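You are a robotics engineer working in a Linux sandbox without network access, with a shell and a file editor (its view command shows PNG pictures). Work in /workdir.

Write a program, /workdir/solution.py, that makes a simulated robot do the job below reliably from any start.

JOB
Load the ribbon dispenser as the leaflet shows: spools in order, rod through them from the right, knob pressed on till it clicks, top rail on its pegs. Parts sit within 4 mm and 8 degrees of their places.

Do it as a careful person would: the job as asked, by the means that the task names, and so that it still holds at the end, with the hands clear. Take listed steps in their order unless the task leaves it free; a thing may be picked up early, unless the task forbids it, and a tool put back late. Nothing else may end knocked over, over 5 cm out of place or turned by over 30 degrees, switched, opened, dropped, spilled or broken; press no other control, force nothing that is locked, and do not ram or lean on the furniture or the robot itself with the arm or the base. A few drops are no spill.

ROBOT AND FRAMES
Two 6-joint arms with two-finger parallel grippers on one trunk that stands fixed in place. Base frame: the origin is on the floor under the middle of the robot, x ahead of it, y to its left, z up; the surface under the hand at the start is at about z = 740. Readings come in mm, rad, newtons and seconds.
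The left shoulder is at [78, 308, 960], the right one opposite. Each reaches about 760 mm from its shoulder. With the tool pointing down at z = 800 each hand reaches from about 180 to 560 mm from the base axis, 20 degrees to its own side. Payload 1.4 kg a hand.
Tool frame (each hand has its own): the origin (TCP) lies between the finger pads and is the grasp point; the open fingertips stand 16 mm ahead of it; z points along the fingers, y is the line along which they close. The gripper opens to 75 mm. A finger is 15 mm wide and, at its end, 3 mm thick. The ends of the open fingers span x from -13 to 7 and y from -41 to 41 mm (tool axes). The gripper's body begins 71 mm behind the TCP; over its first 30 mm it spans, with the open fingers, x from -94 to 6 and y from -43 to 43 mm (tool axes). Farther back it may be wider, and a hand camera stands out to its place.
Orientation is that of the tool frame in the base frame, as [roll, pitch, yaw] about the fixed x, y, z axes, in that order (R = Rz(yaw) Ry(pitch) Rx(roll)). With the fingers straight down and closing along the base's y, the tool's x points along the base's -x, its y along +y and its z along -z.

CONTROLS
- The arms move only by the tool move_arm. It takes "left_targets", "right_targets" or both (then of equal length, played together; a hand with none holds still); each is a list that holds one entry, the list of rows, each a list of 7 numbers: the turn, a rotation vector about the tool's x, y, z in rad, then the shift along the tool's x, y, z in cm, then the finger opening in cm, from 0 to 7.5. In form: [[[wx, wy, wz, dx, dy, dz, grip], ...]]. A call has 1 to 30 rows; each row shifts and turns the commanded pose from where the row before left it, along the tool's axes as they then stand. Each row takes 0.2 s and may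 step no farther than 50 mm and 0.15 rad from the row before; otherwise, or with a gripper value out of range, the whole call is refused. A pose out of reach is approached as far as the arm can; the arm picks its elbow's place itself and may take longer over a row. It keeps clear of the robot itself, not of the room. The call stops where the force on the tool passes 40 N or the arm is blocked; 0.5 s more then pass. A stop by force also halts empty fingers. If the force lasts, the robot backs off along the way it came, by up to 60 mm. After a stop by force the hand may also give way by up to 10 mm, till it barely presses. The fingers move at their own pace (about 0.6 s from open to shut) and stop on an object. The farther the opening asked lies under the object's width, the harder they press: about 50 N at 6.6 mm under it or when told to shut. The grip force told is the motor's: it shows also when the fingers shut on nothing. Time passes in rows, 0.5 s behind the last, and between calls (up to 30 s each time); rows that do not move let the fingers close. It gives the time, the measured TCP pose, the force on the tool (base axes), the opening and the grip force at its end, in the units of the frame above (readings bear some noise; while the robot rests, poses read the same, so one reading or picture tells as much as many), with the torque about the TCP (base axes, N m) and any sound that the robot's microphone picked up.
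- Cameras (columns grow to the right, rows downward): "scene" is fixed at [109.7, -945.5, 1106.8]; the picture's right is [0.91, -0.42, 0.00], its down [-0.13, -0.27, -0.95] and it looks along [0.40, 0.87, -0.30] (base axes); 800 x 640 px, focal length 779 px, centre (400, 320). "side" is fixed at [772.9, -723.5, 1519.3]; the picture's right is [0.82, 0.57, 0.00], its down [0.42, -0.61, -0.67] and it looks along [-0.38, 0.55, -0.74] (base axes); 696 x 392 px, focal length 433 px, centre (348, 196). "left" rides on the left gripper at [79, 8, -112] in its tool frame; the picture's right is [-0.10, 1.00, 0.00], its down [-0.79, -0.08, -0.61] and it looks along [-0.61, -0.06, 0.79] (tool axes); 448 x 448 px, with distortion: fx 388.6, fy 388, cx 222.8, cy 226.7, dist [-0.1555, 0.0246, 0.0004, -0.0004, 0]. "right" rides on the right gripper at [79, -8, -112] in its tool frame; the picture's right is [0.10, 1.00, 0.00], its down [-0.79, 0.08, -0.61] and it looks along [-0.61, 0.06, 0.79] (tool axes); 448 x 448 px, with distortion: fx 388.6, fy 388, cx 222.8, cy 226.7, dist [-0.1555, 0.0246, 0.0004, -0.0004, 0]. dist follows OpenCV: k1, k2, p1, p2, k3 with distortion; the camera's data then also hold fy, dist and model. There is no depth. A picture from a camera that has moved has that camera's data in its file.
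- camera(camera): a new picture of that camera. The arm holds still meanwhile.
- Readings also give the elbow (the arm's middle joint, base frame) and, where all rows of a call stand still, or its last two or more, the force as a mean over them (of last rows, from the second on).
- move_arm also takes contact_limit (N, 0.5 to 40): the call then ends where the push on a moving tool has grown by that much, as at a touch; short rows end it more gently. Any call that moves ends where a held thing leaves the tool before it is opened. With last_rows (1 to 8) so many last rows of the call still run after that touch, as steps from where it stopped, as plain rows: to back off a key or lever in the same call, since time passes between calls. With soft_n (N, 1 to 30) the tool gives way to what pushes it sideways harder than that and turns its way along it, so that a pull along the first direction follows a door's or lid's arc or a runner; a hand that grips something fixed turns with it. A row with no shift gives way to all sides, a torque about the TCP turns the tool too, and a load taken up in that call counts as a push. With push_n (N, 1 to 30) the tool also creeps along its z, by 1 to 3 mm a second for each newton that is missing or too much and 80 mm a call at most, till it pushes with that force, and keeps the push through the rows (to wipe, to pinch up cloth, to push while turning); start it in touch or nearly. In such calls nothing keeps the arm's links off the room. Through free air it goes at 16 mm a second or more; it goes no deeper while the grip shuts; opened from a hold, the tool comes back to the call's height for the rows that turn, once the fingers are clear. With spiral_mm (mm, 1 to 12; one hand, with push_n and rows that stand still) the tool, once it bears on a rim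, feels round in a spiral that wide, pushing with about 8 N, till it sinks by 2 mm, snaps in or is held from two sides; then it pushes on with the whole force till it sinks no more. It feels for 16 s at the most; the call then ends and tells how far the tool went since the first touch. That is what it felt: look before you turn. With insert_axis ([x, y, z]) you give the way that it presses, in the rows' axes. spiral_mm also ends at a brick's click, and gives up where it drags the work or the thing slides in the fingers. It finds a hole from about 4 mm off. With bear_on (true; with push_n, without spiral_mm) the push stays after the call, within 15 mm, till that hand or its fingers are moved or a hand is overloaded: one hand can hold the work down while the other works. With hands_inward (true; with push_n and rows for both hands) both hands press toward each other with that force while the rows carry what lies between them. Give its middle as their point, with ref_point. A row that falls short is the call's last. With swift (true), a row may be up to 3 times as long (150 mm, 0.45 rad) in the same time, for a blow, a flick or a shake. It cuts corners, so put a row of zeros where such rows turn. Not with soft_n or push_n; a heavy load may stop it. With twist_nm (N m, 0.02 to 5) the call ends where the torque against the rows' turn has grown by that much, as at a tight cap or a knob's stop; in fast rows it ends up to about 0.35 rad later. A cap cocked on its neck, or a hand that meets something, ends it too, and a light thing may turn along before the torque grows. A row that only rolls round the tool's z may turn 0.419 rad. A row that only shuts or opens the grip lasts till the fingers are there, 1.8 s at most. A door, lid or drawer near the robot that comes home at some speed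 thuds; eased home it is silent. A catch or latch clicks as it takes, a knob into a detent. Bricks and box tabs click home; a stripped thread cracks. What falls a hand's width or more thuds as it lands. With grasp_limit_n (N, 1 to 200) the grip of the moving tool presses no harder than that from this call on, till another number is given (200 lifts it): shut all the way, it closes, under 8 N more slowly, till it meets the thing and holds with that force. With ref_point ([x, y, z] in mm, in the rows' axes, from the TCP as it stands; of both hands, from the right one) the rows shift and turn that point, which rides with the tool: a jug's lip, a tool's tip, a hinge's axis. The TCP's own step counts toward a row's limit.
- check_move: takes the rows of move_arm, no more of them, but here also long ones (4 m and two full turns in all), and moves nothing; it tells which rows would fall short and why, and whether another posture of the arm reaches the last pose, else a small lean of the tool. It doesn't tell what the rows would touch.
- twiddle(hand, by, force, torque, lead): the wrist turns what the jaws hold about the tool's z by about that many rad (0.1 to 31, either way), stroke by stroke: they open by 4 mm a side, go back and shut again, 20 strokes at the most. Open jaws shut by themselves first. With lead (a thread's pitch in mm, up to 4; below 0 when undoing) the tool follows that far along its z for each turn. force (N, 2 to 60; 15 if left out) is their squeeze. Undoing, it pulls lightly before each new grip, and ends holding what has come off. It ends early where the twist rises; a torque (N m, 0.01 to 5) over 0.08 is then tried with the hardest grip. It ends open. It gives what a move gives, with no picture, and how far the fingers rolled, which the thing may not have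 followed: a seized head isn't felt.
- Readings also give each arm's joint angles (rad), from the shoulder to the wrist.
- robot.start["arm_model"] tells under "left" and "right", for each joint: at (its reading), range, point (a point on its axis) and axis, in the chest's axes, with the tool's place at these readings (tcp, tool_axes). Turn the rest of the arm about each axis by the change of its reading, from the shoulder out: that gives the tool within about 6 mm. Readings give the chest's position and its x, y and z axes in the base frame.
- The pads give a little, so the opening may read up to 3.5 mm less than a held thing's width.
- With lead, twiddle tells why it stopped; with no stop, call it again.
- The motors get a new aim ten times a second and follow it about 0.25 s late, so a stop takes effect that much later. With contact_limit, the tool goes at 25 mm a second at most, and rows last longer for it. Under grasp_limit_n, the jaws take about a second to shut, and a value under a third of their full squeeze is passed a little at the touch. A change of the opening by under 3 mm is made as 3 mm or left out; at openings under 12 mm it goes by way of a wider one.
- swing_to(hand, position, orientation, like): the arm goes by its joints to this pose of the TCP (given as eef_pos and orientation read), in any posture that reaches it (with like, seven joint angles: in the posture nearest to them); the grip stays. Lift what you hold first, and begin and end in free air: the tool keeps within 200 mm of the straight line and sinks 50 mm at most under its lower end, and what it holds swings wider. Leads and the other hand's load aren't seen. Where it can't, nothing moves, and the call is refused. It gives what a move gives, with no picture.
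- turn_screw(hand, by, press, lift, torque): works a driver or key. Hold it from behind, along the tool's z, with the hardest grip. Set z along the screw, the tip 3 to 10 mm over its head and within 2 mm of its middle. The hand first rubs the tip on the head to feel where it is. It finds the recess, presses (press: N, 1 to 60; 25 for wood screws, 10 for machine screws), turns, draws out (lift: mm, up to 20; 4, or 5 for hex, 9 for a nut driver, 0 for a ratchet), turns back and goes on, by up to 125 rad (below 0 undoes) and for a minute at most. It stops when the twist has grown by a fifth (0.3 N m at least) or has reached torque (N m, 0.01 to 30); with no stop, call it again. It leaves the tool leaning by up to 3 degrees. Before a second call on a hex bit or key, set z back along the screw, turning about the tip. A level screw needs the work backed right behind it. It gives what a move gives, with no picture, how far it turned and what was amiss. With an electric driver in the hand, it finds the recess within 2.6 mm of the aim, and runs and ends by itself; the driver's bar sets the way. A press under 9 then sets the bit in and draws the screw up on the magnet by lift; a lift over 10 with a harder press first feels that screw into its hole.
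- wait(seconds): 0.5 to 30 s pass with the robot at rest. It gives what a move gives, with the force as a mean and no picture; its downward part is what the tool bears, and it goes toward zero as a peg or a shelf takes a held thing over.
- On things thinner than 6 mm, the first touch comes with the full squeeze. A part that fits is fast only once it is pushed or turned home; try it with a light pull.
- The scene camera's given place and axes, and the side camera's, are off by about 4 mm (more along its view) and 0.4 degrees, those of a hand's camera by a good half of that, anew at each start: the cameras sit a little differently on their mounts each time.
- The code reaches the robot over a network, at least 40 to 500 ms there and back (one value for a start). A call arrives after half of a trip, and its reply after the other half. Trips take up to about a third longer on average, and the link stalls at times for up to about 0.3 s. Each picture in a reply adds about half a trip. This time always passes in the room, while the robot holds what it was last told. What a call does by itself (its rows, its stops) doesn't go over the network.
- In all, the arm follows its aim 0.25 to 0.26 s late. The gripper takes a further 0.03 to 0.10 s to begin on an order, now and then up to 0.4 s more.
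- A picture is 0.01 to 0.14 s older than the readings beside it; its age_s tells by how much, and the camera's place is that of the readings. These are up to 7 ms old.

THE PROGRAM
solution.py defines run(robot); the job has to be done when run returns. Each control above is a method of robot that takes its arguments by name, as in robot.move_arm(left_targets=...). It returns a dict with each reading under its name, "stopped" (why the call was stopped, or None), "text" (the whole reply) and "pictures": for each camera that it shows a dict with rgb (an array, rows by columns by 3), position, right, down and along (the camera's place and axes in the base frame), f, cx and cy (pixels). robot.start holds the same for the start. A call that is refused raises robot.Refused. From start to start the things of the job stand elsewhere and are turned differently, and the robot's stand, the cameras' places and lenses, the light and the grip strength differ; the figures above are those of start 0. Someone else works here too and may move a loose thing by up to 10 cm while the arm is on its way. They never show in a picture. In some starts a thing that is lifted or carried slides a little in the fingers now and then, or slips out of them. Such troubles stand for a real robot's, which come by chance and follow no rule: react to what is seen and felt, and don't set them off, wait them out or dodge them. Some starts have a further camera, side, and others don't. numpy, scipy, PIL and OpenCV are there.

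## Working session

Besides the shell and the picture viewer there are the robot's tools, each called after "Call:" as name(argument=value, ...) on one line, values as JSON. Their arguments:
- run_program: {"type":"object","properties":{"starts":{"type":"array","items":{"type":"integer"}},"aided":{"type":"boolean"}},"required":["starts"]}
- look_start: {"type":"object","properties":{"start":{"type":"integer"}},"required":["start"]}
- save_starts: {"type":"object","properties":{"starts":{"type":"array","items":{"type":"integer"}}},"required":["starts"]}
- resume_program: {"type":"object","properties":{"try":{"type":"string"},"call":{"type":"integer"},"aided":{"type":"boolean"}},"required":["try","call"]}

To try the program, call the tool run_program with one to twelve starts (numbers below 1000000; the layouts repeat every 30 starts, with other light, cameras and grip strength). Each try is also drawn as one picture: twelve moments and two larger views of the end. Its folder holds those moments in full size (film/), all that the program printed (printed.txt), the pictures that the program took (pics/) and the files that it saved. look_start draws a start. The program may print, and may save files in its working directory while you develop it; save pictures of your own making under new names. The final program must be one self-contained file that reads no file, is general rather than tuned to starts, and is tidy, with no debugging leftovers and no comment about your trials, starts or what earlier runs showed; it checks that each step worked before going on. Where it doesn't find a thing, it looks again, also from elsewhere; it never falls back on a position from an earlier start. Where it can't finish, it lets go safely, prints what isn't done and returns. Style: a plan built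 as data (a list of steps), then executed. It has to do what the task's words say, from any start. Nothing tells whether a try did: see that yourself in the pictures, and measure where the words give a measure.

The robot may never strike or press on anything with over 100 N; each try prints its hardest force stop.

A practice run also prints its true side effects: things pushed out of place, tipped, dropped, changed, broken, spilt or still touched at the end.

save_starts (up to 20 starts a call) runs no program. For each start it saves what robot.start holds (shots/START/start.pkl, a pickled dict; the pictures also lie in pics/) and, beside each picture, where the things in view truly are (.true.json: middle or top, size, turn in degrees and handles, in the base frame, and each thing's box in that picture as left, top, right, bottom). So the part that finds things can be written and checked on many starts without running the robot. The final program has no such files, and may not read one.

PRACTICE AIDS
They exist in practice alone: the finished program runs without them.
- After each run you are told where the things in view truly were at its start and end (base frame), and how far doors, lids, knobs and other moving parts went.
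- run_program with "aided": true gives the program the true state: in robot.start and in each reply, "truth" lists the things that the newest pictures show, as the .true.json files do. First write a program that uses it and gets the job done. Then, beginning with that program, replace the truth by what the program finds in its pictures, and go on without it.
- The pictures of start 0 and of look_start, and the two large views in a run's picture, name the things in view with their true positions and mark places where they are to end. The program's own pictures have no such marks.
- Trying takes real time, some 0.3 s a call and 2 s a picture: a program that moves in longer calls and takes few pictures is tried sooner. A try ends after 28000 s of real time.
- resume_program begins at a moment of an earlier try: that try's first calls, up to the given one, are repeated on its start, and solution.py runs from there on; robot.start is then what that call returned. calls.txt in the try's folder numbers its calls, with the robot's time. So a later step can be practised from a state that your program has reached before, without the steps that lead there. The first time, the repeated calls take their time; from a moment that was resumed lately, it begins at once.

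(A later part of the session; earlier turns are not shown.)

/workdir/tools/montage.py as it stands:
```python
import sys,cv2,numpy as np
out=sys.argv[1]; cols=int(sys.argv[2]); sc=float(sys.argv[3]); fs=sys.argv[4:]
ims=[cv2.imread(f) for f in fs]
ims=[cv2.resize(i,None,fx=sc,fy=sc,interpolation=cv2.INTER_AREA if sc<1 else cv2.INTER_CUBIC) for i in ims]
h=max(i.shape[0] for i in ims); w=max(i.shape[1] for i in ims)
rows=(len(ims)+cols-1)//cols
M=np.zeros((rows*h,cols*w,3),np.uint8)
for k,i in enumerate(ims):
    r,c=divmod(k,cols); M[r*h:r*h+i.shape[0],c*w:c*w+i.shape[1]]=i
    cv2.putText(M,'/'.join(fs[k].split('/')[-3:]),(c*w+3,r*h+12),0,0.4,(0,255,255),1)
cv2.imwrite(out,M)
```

View /workdir/tmp/m.png

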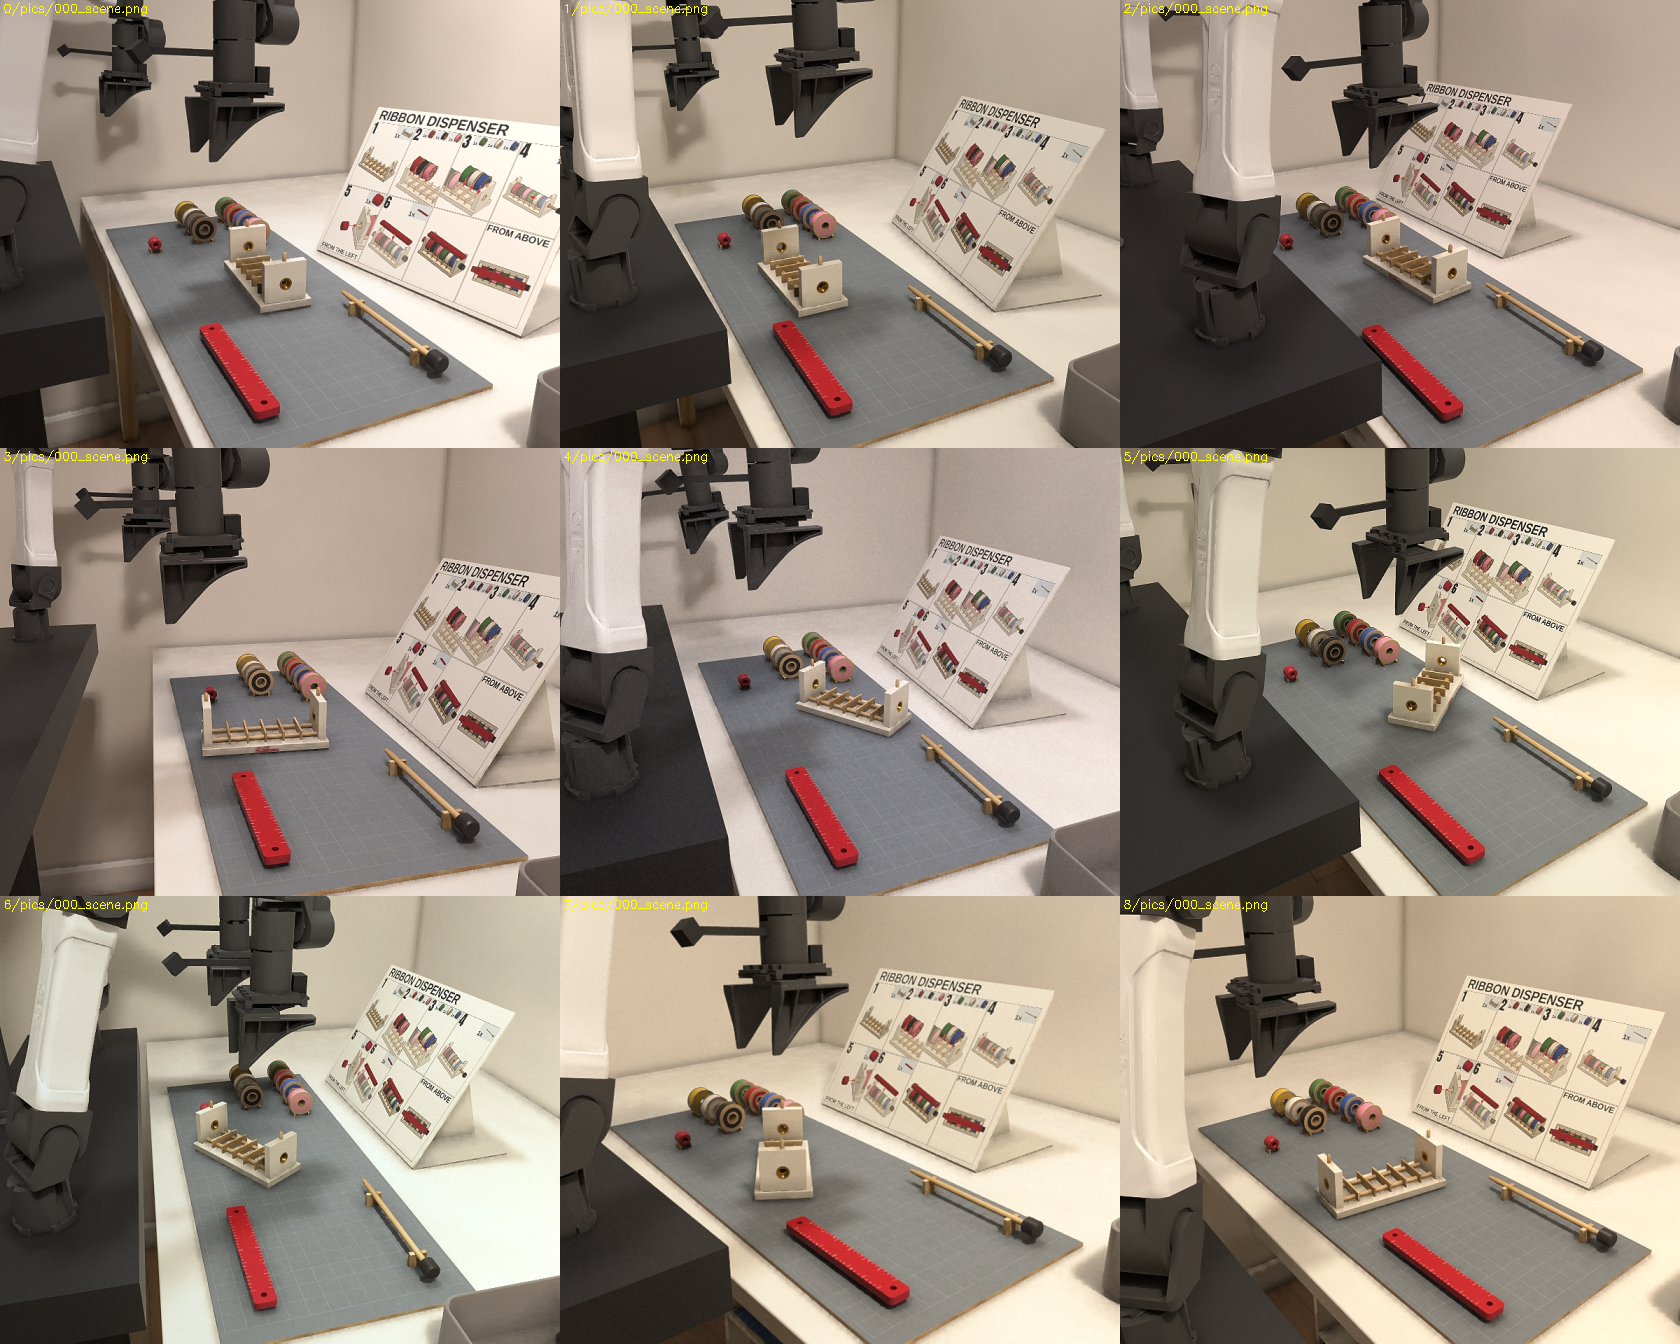

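```bash
cd /workdir; cat > tools/crop.py <<'E'
import sys,cv2
f,x0,y0,x1,y1,sc,out=sys.argv[1:8]
i=cv2.imread(f)[int(y0):int(y1),int(x0):int(x1)]
cv2.imwrite(out,cv2.resize(i,None,fx=float(sc),fy=float(sc),interpolation=cv2.INTER_CUBIC))
E
python3 tools/crop.py shots/0/pics/000_scene.png 440 140 800 490 3.2 tmp/a.png; python3 tools/crop.py shots/3/pics/000_scene.png 260 260 700 620 3 tmp/b.png
```

```text
(no output)
```

View /workdir/tmp/a.png

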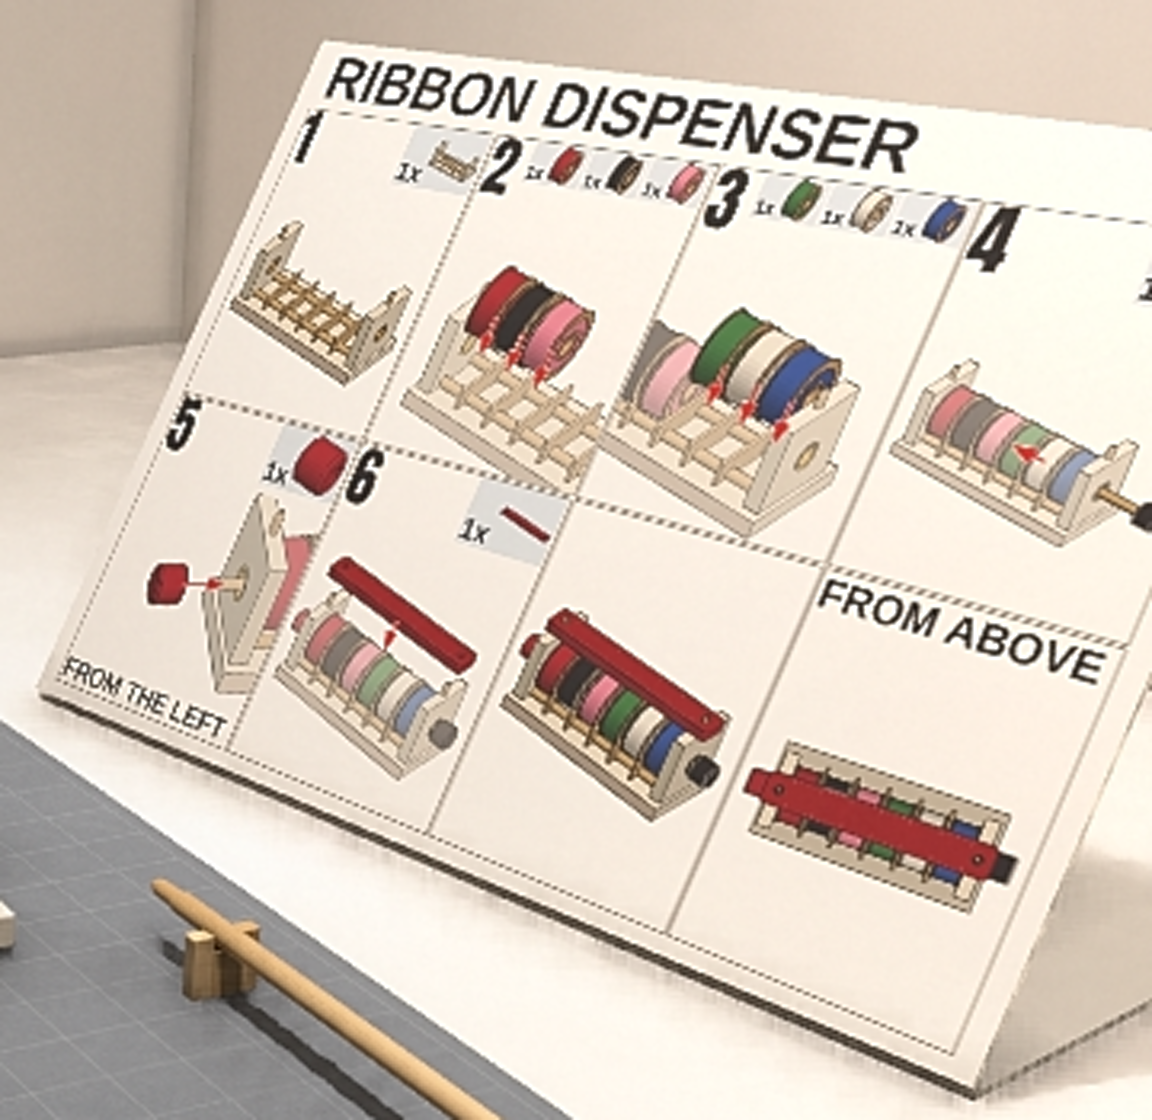

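View /workdir/tmp/b.png

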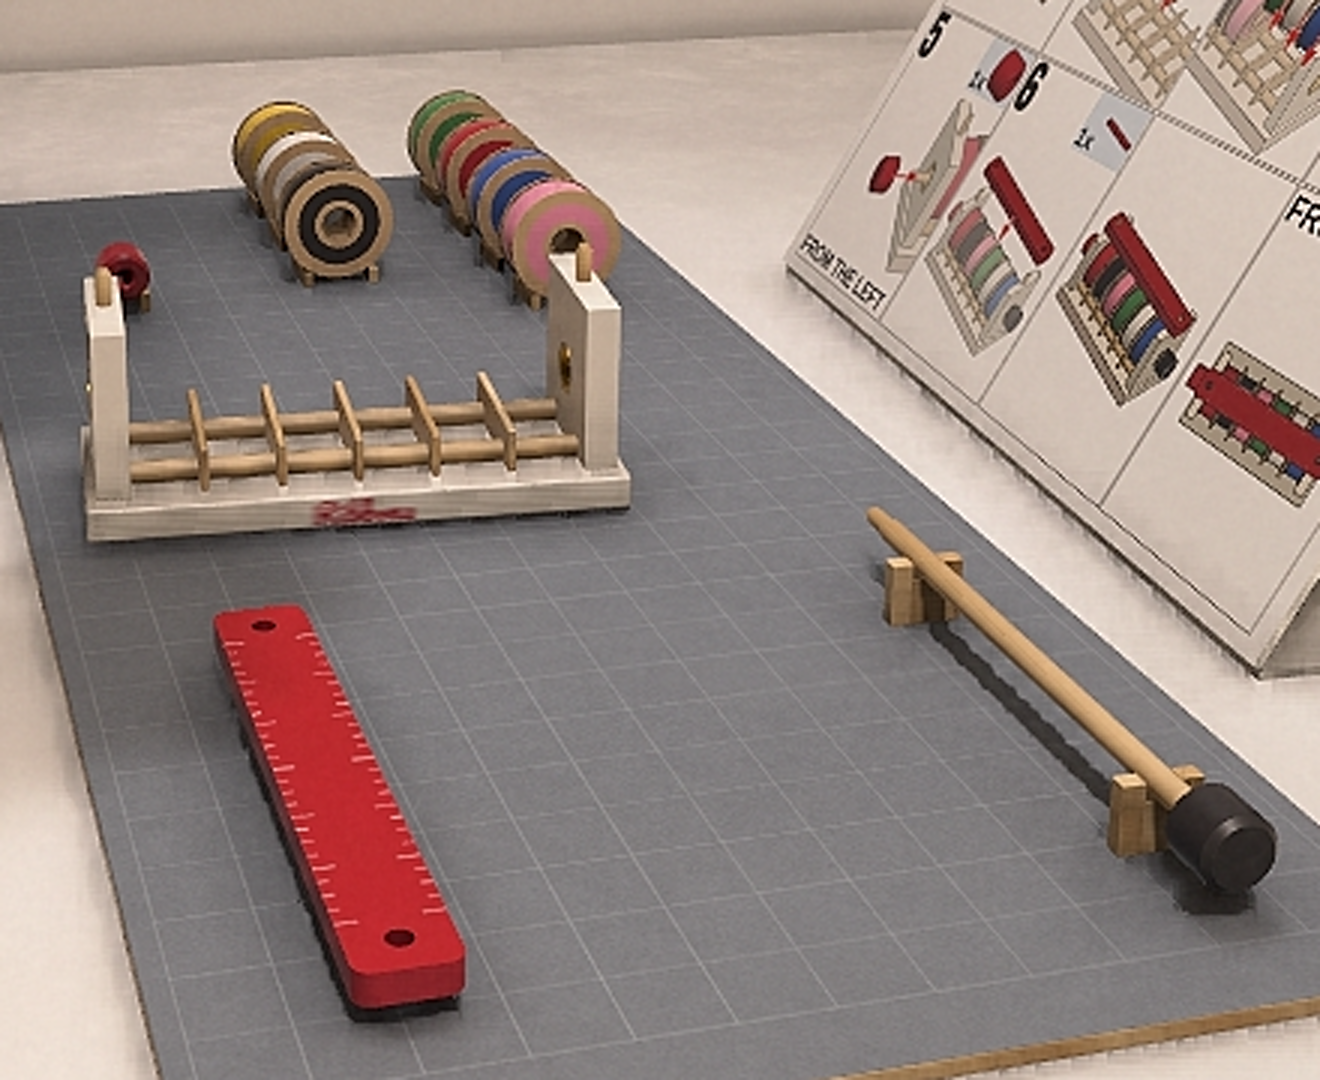

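```bash
cd /workdir; python3 tools/montage.py tmp/m.png 4 0.6 shots/{9,10,11,12,13,14,15,16,17,18,19,20}/pics/000_scene.png;  python3 tools/montage.py tmp/m2.png 3 0.6 shots/{21,22,23,24,25,26,27,28,29}/pics/000_scene.png
```

```text
(no output)
```

View /workdir/tmp/m.png

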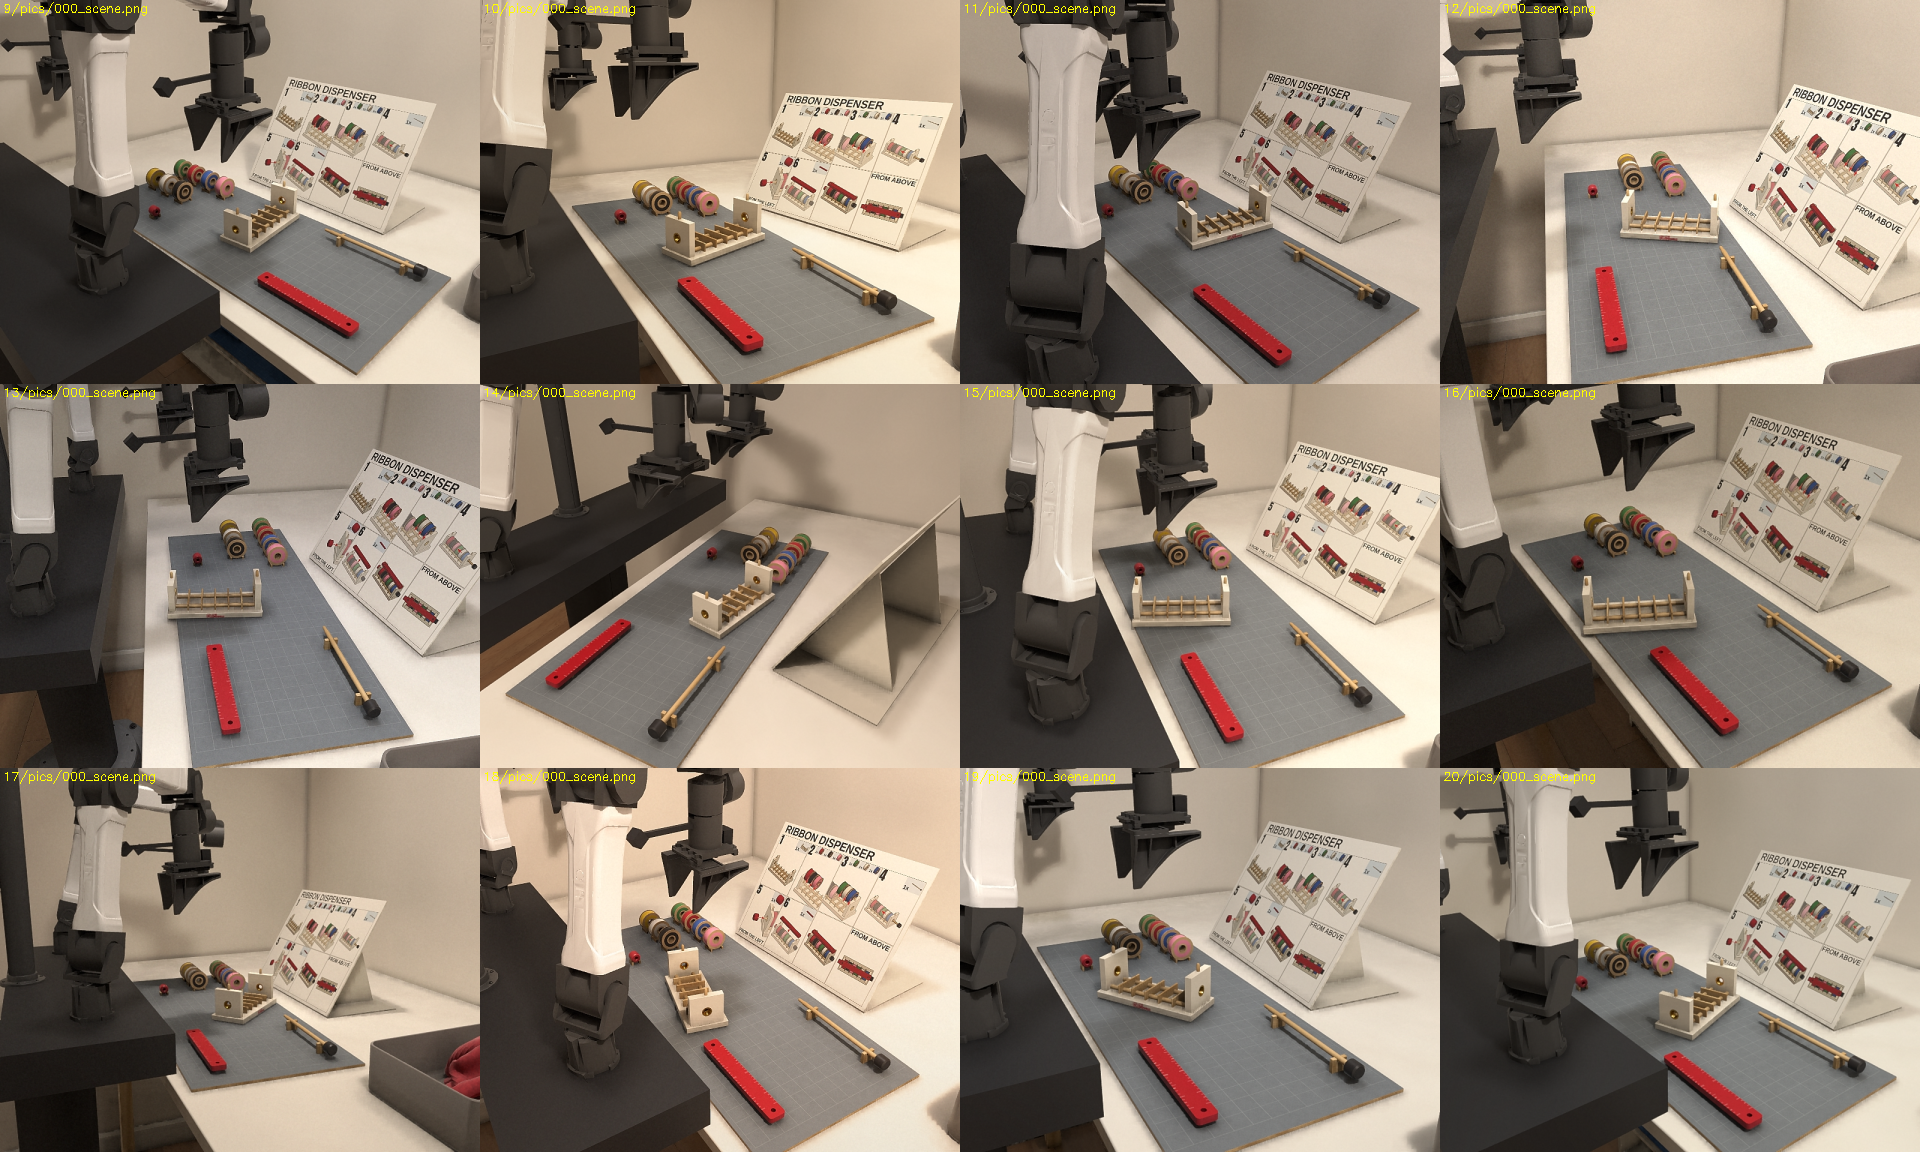

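View /workdir/tmp/m2.png

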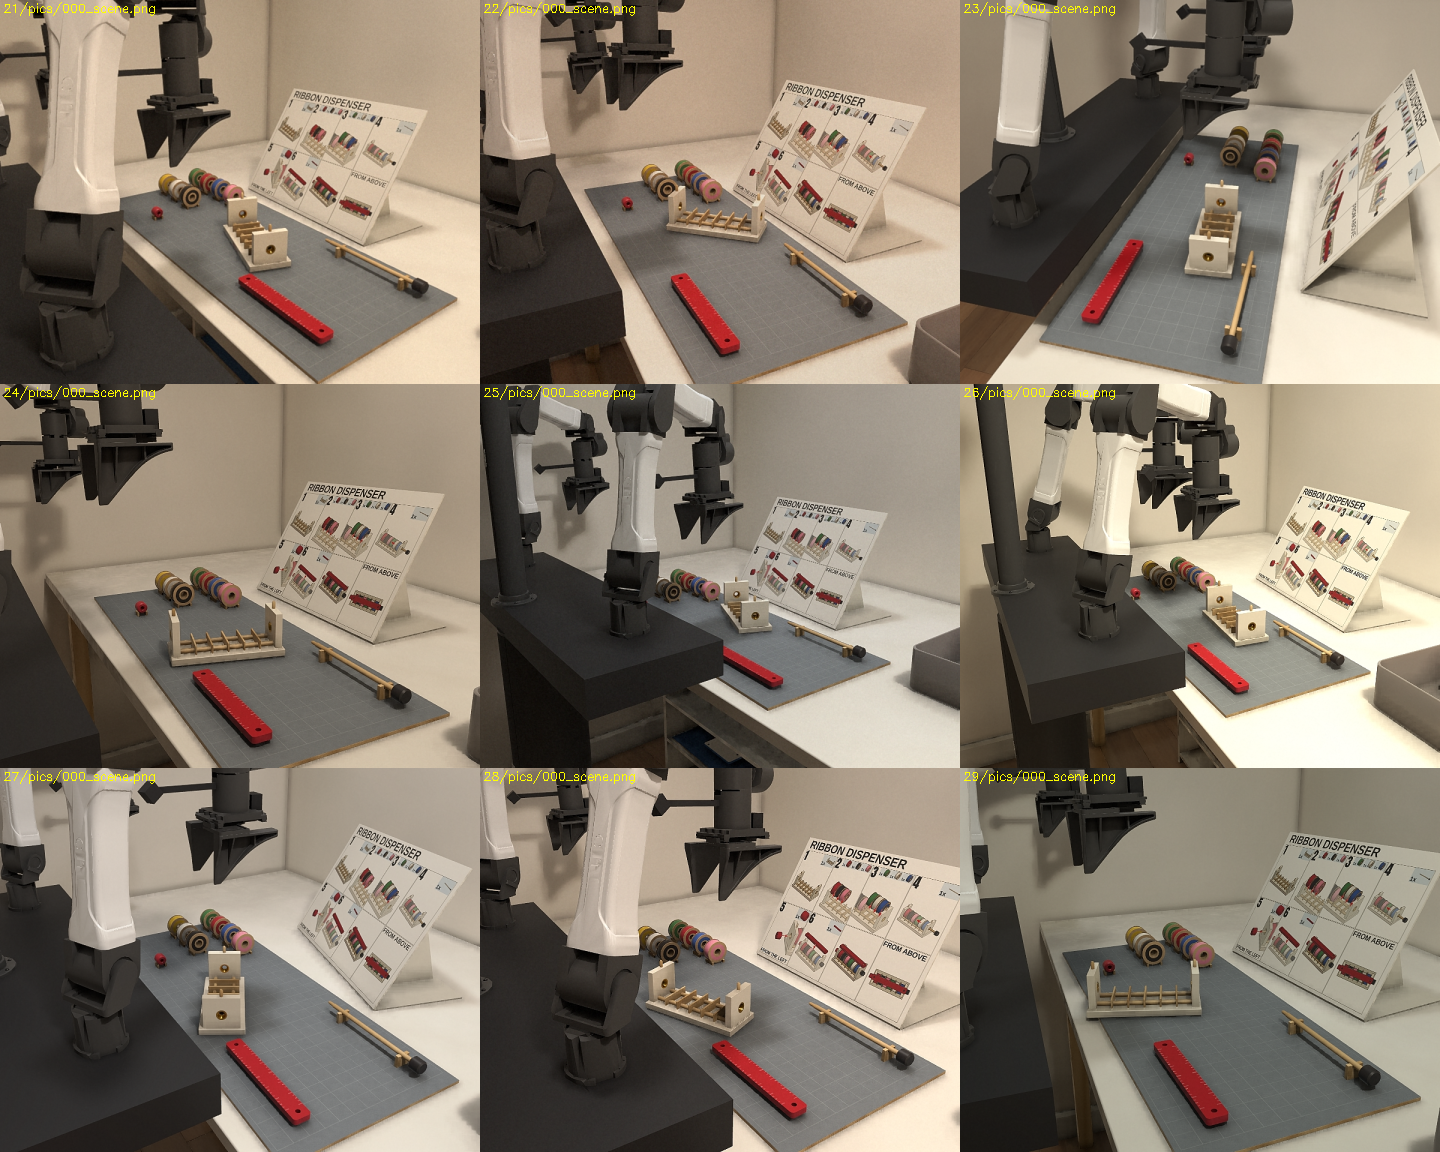

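```bash
cd /workdir
cat > tools/kin.py <<'E'
import numpy as np,pickle
from scipy.spatial.transform import Rotation as Rot
st=pickle.load(open('/workdir/shots/0/start.pkl','rb'))
class Kin:
    def __init__(s,m,chest):
        s.at=np.array(m['at']);s.rng=np.array(m['range']);s.pt=np.array(m['point'])+chest;s.ax=np.array(m['axis'])
        s.T0=np.eye(4);s.T0[:3,:3]=Rot.from_matrix(np.array(m['tool_axes']).T).as_matrix();s.T0[:3,3]=np.array(m['tcp'])+chest
        s.idx=[i for i in range(7) if np.linalg.norm(s.ax[i])>0.5]
    def fk(s,q,jac=False):
        R=np.eye(3);t=np.zeros(3);A=[];P=[]
        for i in s.idx:
            a=s.ax[i]/np.linalg.norm(s.ax[i]);A.append(R@a);P.append(R@s.pt[i]+t)
            r=Rot.from_rotvec(a*(q[i]-s.at[i])).as_matrix()
            t=R@(s.pt[i]-r@s.pt[i])+t;R=R@r
        T=np.eye(4);T[:3,:3]=R@s.T0[:3,:3];T[:3,3]=R@s.T0[:3,3]+t
        if jac:
            J=np.array([np.r_[np.cross(a,T[:3,3]-p),a] for a,p in zip(A,P)]).T
            return T,J,np.array(P)
        return T
    def ik(s,T,q0=None,n=60):
        q=(s.at if q0 is None else q0).copy()
        W=np.r_[1,1,1,200,200,200.]
        for _ in range(n):
            F,J,_P=s.fk(q,True)
            e=np.r_[T[:3,3]-F[:3,3],Rot.from_matrix(T[:3,:3]@F[:3,:3].T).as_rotvec()]*W
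            if np.linalg.norm(e)<0.05:break
            J=J*W[:,None]
            d=np.linalg.solve(J.T@J+25*np.eye(6),J.T@e);d*=min(1,0.4/np.abs(d).max())
            q[s.idx]+=d;q=np.clip(q,s.rng[:,0],s.rng[:,1])
        return q,np.linalg.norm(e)
K={h:Kin(st['arm_model'][h],np.array(st['chest position'])) for h in('left','right')}
def down(p,yaw=0,pitch=0,roll=0):
    T=np.eye(4);T[:3,:3]=Rot.from_euler('z',yaw,degrees=True).as_matrix()@np.diag([-1,1,-1.])@Rot.from_euler('yx',[pitch,roll],degrees=True).as_matrix();T[:3,3]=p;return T
if __name__=='__main__':
    for z in (775,800,870,930):
      for yaw in (0,90,-90):
        print('right z',z,'yaw',yaw)
        for x in range(700,150,-50):
            print(x,''.join('#' if K['right'].ik(down([x,y,z],yaw))[1]<0.5 else '.' for y in range(400,-651,-50)))
E
python3 - <<'E'
import sys; sys.path.insert(0,'/workdir/tools')
from kin import *
for z in (775,870,950):
    rows={}
    for yaw in (0,90,-90):
        for x in range(700,150,-50):
            rows.setdefault(x,[]).append(''.join('#' if K['right'].ik(down([x,y,z],yaw))[1]<0.5 else '.' for y in range(400,-651,-50)))
    print('z',z,' y from 400 to -650; yaw 0, 90, -90')
    for x,r in rows.items(): print(x,'   '.join(r))
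E
```

```text
z 775  y from 400 to -650; yaw 0, 90, -90
700 ......................   ......................   ......................
650 ......................   ......................   ......................
600 ......................   ......................   ......................
550 ..............#.......   ...........#########..   .........#########....
500 ..........#########...   .........###########..   .........###########..
450 ........#############.   ........############..   .........############.
400 .......###############   .......############...   ..........############
350 ......################   ......############....   ...........###########
300 .....#################   ......############....   ...........###########
250 .....#################   .....############.....   ............##########
200 ....##################   .....############.....   ............##########
z 870  y from 400 to -650; yaw 0, 90, -90
700 ......................   ......................   ......................
650 ......................   ......................   ......................
600 ......................   ......................   ......................
550 ......................   ............######....   ...........######.....
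500 ...........#######....   ..........##########..   .........##########...
450 .........###########..   .........###########..   .........###########..
400 ........#############.   ........###########...   ..........###########.
350 .......###############   .......###########....   ...........###########
300 ......################   ......############....   ...........###########
250 .....#################   ......###########.....   ............##########
200 .....#################   ......###########.....   ............##########
z 950  y from 400 to -650; yaw 0, 90, -90
700 ......................   ......................   ......................
650 ......................   ......................   ......................
600 ......................   ......................   ......................
550 ......................   ......................   ......................
500 ......................   .............#####....   ...........#####......
450 ...........#######....   ..........##########..   .........##########...
400 .........###########..   .........##########...   ..........##########..
350 ........#############.   ........##########....   ...........##########.
300 .......###############   .......###########....   ...........###########
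250 .......###############   .......##########.....   ............##########
200 ......################   .......##########.....   ............##########
```

```bash
cd /workdir; cat > solution.py <<'E'
import numpy as np, pickle, time
from scipy.spatial.transform import Rotation as Rot

def pose_of(r,h):
    T=np.eye(4);T[:3,:3]=Rot.from_euler('xyz',r[h+'_orientation']).as_matrix();T[:3,3]=r[h+'_eef_pos'];return T
def down(p,yaw=0,pitch=0,roll=0):
    T=np.eye(4);T[:3,:3]=Rot.from_euler('z',yaw,degrees=True).as_matrix()@np.diag([-1,1,-1.])@Rot.from_euler('yx',[pitch,roll],degrees=True).as_matrix();T[:3,3]=p;return T
def rows_to(A,B,grip,step=30,turn=0.12):
    d=B[:3,3]-A[:3,3];w=Rot.from_matrix(A[:3,:3].T@B[:3,:3]).as_rotvec()
    n=int(max(1,np.ceil(np.linalg.norm(d)/step),np.ceil(np.linalg.norm(w)/turn)))
    rows=[]
    for i in range(n):
        R=A[:3,:3]@Rot.from_rotvec(w*i/n).as_matrix()
        rows.append([*map(float,w/n),*map(float,R.T@d/n/10),grip])
    return rows
def run(robot):
    log=[]
    cmd={h:pose_of(robot.start,h) for h in('left','right')}
    def go(h,T,grip=7.5,pic=True):
        rows=rows_to(cmd[h],T,grip)
        while rows:
            r=robot.move_arm(**{h+'_targets':[rows[:30]]});rows=rows[30:]
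        cmd[h]=T
        M=pose_of(r,h)
        print(h,'cmd',T[:3,3].round(1),'err',(M[:3,3]-T[:3,3]).round(1),np.degrees(Rot.from_matrix(M[:3,:3]@T[:3,:3].T).as_rotvec()).round(2),r[h+'_force'],r['stopped'],list(r.get('pictures',{})),r['time'])
        if pic:
            c=robot.camera(camera=h)
            log.append((h,T,c))
        return r
    r=go('right',down([336,-205,978]),pic=False)
    print(r['text']); print([k for k in r])
    for i in range(3):
        r=robot.move_arm(right_targets=[[[0,0,0,0,0,0,7.5]]]); print(r['right_eef_pos'],r['right_orientation'],r['time'])
    go('right',down([400,-196,900]))
    go('right',down([400,-196,870]))
    go('right',down([400,-196,900],0,-30))
    go('right',down([430,-230,900],90))
    go('right',down([430,-230,870],90))
    go('right',down([430,-300,850],90))
    go('right',down([430,-330,800],90,-20))
    go('right',down([430,-330,900],90))
    go('right',down([500,-450,850],90))
    go('right',down([470,-420,850],0))
    go('right',down([300,-420,850],0))
    go('right',down([300,-420,850],90))
    go('right',down([300,-420,950],0))
    go('left',down([400,100,900],0))
    go('left',down([400,100,850],0))
    go('left',down([450,150,850],-90))
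    go('left',down([310,30,830],0))
    go('left',down([310,50,830],-90))
    go('left',down([380,-40,900],-90))
    for c in('scene','side'): log.append((c,None,robot.camera(camera=c)))
    print(log[0][2]['text'])
    pickle.dump(log,open('log.pkl','wb'))
E
```

```text
(no output)
```

Call:
run_program(starts=[0], aided=true)

```text
start 0: the program ran to its end; ended at 62 s after 44 calls; force stops 0; side effects: none; picture: runs/003_start0/film.png
truly, at the start (base frame, mm): ribbon dispenser middle [433.0, -196.0, 789.0], turned 86.0 degrees; red satin spool middle [499.0, 106.0, 774.0], turned -115.0 degrees; black satin spool middle [409.0, 50.0, 774.0], turned -114.0 degrees; pink satin spool middle [498.0, -6.0, 774.0], turned -113.0 degrees; green satin spool middle [499.0, 162.0, 774.0], turned -116.0 degrees; white satin spool middle [409.0, 106.0, 774.0], turned -115.0 degrees; blue satin spool middle [499.0, 50.0, 774.0], turned -114.0 degrees; spool rod middle [513.0, -413.0, 766.0], turned -180.0 degrees; red top rail middle [303.0, -413.0, 757.0], turned -90.0 degrees; red end knob middle [309.0, 27.0, 763.0], turned -90.0 degrees; grey project board middle [403.0, -173.0, 753.0], turned -90.0 degrees; yellow satin spool middle [409.0, 162.0, 774.0], turned -116.0 degrees; ribbon dispenser leaflet middle [732.0, -259.0, 873.0], turned -78.0 degrees
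truly, at the end (base frame, mm): ribbon dispenser middle [433.0, -196.0, 789.0], turned 86.0 degrees; red satin spool middle [499.0, 106.0, 774.0], turned -115.0 degrees; black satin spool middle [409.0, 50.0, 774.0], turned -114.0 degrees; pink satin spool middle [498.0, -6.0, 774.0], turned -113.0 degrees; green satin spool middle [499.0, 162.0, 774.0], turned -116.0 degrees; white satin spool middle [409.0, 106.0, 774.0], turned -115.0 degrees; blue satin spool middle [499.0, 50.0, 774.0], turned -114.0 degrees; spool rod middle [513.0, -413.0, 766.0], turned -180.0 degrees; red top rail middle [303.0, -413.0, 757.0], turned -90.0 degrees; red end knob middle [309.0, 27.0, 763.0], turned -90.0 degrees; grey project board middle [403.0, -173.0, 753.0], turned -90.0 degrees; yellow satin spool middle [409.0, 162.0, 774.0], turned -116.0 degrees; ribbon dispenser leaflet middle [732.0, -259.0, 873.0], turned -78.0 degrees
0.0], [0.0, 1.0, 0.0], [0.0, 0.0, 1.0]]
['stopped', 'text', 'time', 'left_eef_pos', 'left_orientation', 'left_force', 'left_wrist_torque', 'left_grip_width', 'left_finger_force', 'left_joint angles', 'left_elbow', 'right_eef_pos', 'right_orientation', 'right_force', 'right_wrist_torque', 'right_grip_width', 'right_finger_force', 'right_joint angles', 'right_elbow', "right joints allow a turn about the tool's z of", 'chest position', 'chest axes', 'truth', 'pictures']
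[336.3, -205.1, 978.5] [3.135, 0.003, -3.14] 2.0
[336.3, -205.0, 978.5] [3.135, 0.003, -3.14] 3.1
[336.3, -205.0, 978.5] [3.135, 0.003, -3.14] 4.1
right cmd [ 400. -196.  900.] err [-4.4  1.   2.2] [ 0.32  0.29 -0.09] [-3.3, -0.3, -0.3] None [] 5.8
right cmd [ 400. -196.  870.] err [1.4 2.4 5.6] [ 0.49 -0.69 -0.09] [0.5, 1.0, 1.1] None [] 7.3
right cmd [ 400. -196.  900.] err [ 0.6 -0.4 -1.9] [0.18 0.89 0.01] [2.3, 0.3, 1.1] None [] 9.8
right cmd [ 430. -230.  900.] err [-1.2 -0.3  1.5] [ 0.51 -0.38 -0.7 ] [-2.8, -1.4, -0.6] None [] 14.0
right cmd [ 430. -230.  870.] err [1.6 0.5 6. ] [ 0.57 -0.78 -0.7 ] [1.4, 0.6, 0.1] None [] 15.5
right cmd [ 430. -300.  850.] err [-1.6  2.3 -3.7] [ 0.17  0.61 -0.18] [1.9, -0.1, -0.4] None [] 17.5
right cmd [ 430. -330.  800.] err [ 1.4 -0.6  6.2] [-0.81 -0.46 -0.29] [-1.2, 1.6, 1.2] None [] 19.5
right cmd [ 430. -330.  900.] err [-2.5 -0.4 -8.4] [0.57 1.12 0.11] [0.0, 0.6, -0.8] None [] 21.6
right cmd [ 500. -450.  850.] err [-0.1  2.4  3.1] [ 0.17 -0.66 -0.01] [-5.0, 1.4, -0.4] None [] 24.1
right cmd [ 470. -420.  850.] err [1.5 0.9 1.7] [ 0.09 -0.4   0.49] [3.7, -1.4, 1.2] None [] 28.2
right cmd [ 300. -420.  850.] err [-0.1  1.6 -0.9] [0.38 0.8  0.03] [2.5, -0.6, 1.1] None [] 30.8
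right cmd [ 300. -420.  850.] err [-0.1  0.3 -1.1] [ 0.17  0.38 -0.41] [0.7, -0.1, -0.8] None [] 35.0
right cmd [ 300. -420.  950.] err [ 0.3  1.6 -1.6] [ 0.02 -0.23  0.61] [-3.2, 1.6, -1.2] None [] 39.4
left cmd [400. 100. 900.] err [0.1 2.7 1.9] [-0.38 -0.4   0.09] [-4.5, 1.8, -1.1] None [] 43.2
left cmd [400. 100. 850.] err [2.3 0.9 7. ] [-0.49 -0.52  0.09] [0.5, 0.3, 1.3] None [] 45.0
left cmd [450. 150. 850.] err [-2.6 -1.2 -5.5] [0.4  0.78 0.07] [-0.6, -0.5, -0.4] None [] 49.3
left cmd [310.  30. 830.] err [ 0.4  2.4 -3.6] [ 0.32  0.92 -0.21] [1.2, -0.4, -0.7] None [] 53.4
left cmd [310.  50. 830.] err [ 0.1  1.9 -3.2] [0.51 0.5  0.93] [3.3, -3.3, -1.3] None [] 57.6
left cmd [380. -40. 900.] err [ 17.  -15.8   2.4] [-5.11 -4.2  -0.2 ] [-4.0, 4.1, -2.0] None [] 60.0
taken
```

```bash
cd /workdir; ls runs/003_start0 runs/003_start0/pics | head -80; head -30 runs/003_start0/printed.txt | cut -c1-200; python3 tools/montage.py tmp/m.png 4 1 $(ls runs/003_start0/pics/*right.png | head -13 | tail -12)
```

```text
runs/003_start0:
calls.txt
film
film.png
log.pkl
pics
printed.txt
solution.py

runs/003_start0/pics:
000_left.json
000_left.png
000_right.json
000_right.png
000_scene.json
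000_scene.png
000_side.json
000_side.png
007_right.json
007_right.png
009_right.json
009_right.png
011_right.json
011_right.png
014_right.json
014_right.png
016_right.json
016_right.png
018_right.json
018_right.png
021_right.json
021_right.png
023_right.json
023_right.png
025_right.json
025_right.png
028_right.json
028_right.png
030_right.json
030_right.png
033_right.json
033_right.png
035_right.json
035_right.png
038_left.json
038_left.png
040_left.json
040_left.png
043_left.json
043_left.png
045_left.json
045_left.png
048_left.json
048_left.png
050_left.json
050_left.png
051_scene.json
051_scene.png
052_side.json
052_side.png
right cmd [ 336. -205.  978.] err [ 0.3 -0.1  0.5] [ 0.38 -0.17  0.09] [-0.2, -0.8, -1.4] None [] 0.9
time: 0.9
left_eef_pos: [289.8, 415.4, 975.5]
left_orientation: [3.133, -0.01, -3.142]
left_force: [0.2, 0.6, -0.1]
left_wrist_torque: [0.02, -0.01, -0.03]
left_grip_width: 74.9
left_finger_force: 0.1
left_joint angles: [-0.393, 0.101, 0.0, 1.738, 1.307, 1.583, -0.391]
left_elbow: [103.0, 317.9, 1223.0]
right_eef_pos: [336.3, -205.1, 978.5]
right_orientation: [3.135, 0.003, -3.14]
right_force: [-0.2, -0.8, -1.4]
right_wrist_torque: [0.04, 0.0, 0.0]
right_grip_width: 74.9
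right_finger_force: 0.1
right_joint angles: [0.284, 0.23, 0.0, 1.571, 1.333, 1.566, 0.284]
right_elbow: [137.2, -276.9, 1217.0]
right joints allow a turn about the tool's z of: [1.745, -2.443]
chest position: [-0.0, 0.1, 960.0]
chest axes: [[1.0, 0.0, 0.0], [0.0, 1.0, 0.0], [0.0, 0.0, 1.0]]
['stopped', 'text', 'time', 'left_eef_pos', 'left_orientation', 'left_force', 'left_wrist_torque', 'left_grip_width', 'left_finger_force', 'left_joint angles', 'left_elbow', 'right_eef_pos', 'right_or
[336.3, -205.1, 978.5] [3.135, 0.003, -3.14] 2.0
[336.3, -205.0, 978.5] [3.135, 0.003, -3.14] 3.1
[336.3, -205.0, 978.5] [3.135, 0.003, -3.14] 4.1
right cmd [ 400. -196.  900.] err [-4.4  1.   2.2] [ 0.32  0.29 -0.09] [-3.3, -0.3, -0.3] None [] 5.8
right cmd [ 400. -196.  870.] err [1.4 2.4 5.6] [ 0.49 -0.69 -0.09] [0.5, 1.0, 1.1] None [] 7.3
right cmd [ 400. -196.  900.] err [ 0.6 -0.4 -1.9] [0.18 0.89 0.01] [2.3, 0.3, 1.1] None [] 9.8
right cmd [ 430. -230.  900.] err [-1.2 -0.3  1.5] [ 0.51 -0.38 -0.7 ] [-2.8, -1.4, -0.6] None [] 14.0
right cmd [ 430. -230.  870.] err [1.6 0.5 6. ] [ 0.57 -0.78 -0.7 ] [1.4, 0.6, 0.1] None [] 15.5
```

View /workdir/tmp/m.png

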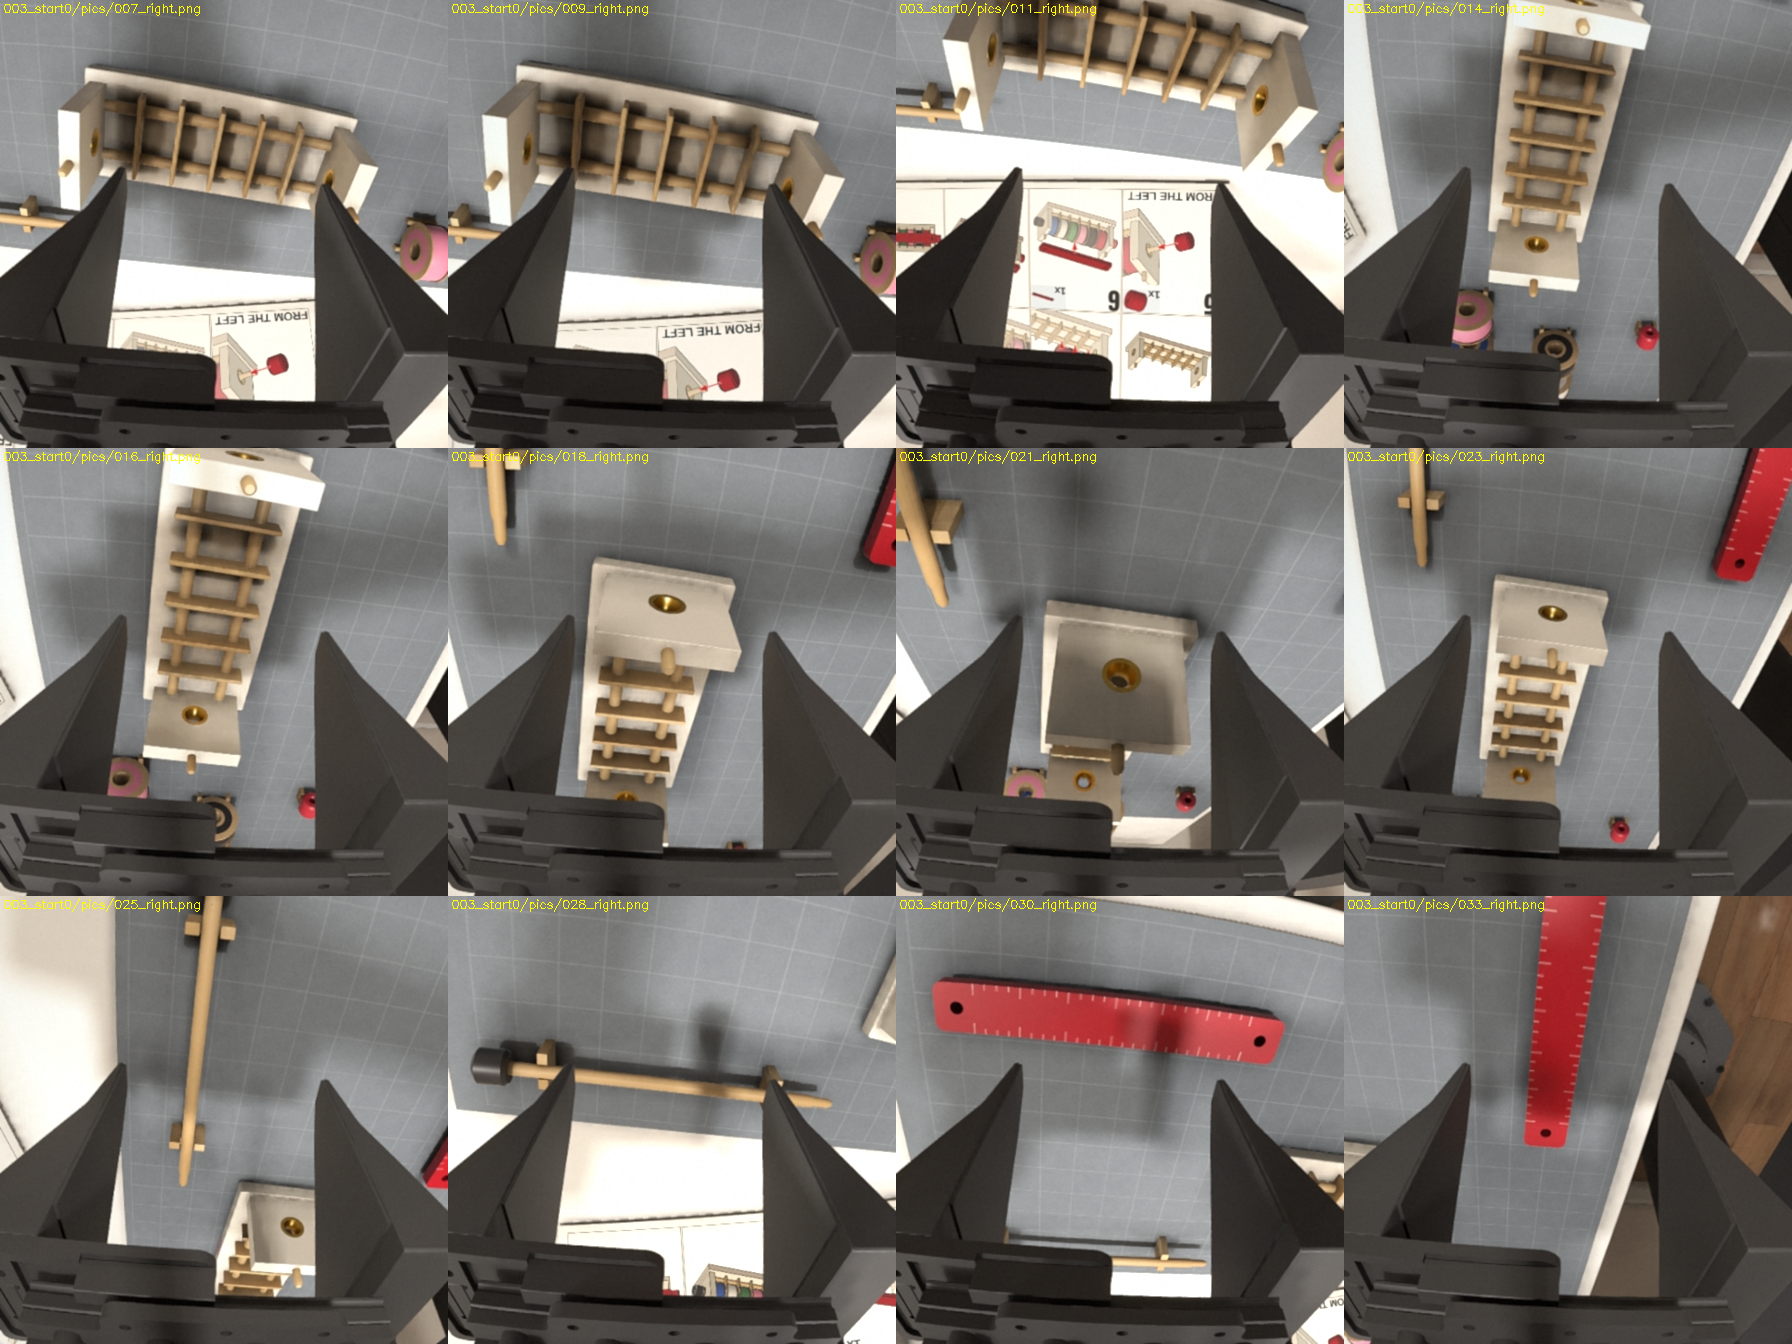

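```bash
cd /workdir; python3 tools/montage.py tmp/m.png 3 1.3 $(ls runs/003_start0/pics/*left.png | tail -6); python3 tools/crop.py runs/003_start0/pics/051_scene.png 150 0 650 450 2.4 tmp/a.png
```

```text
(no output)
```

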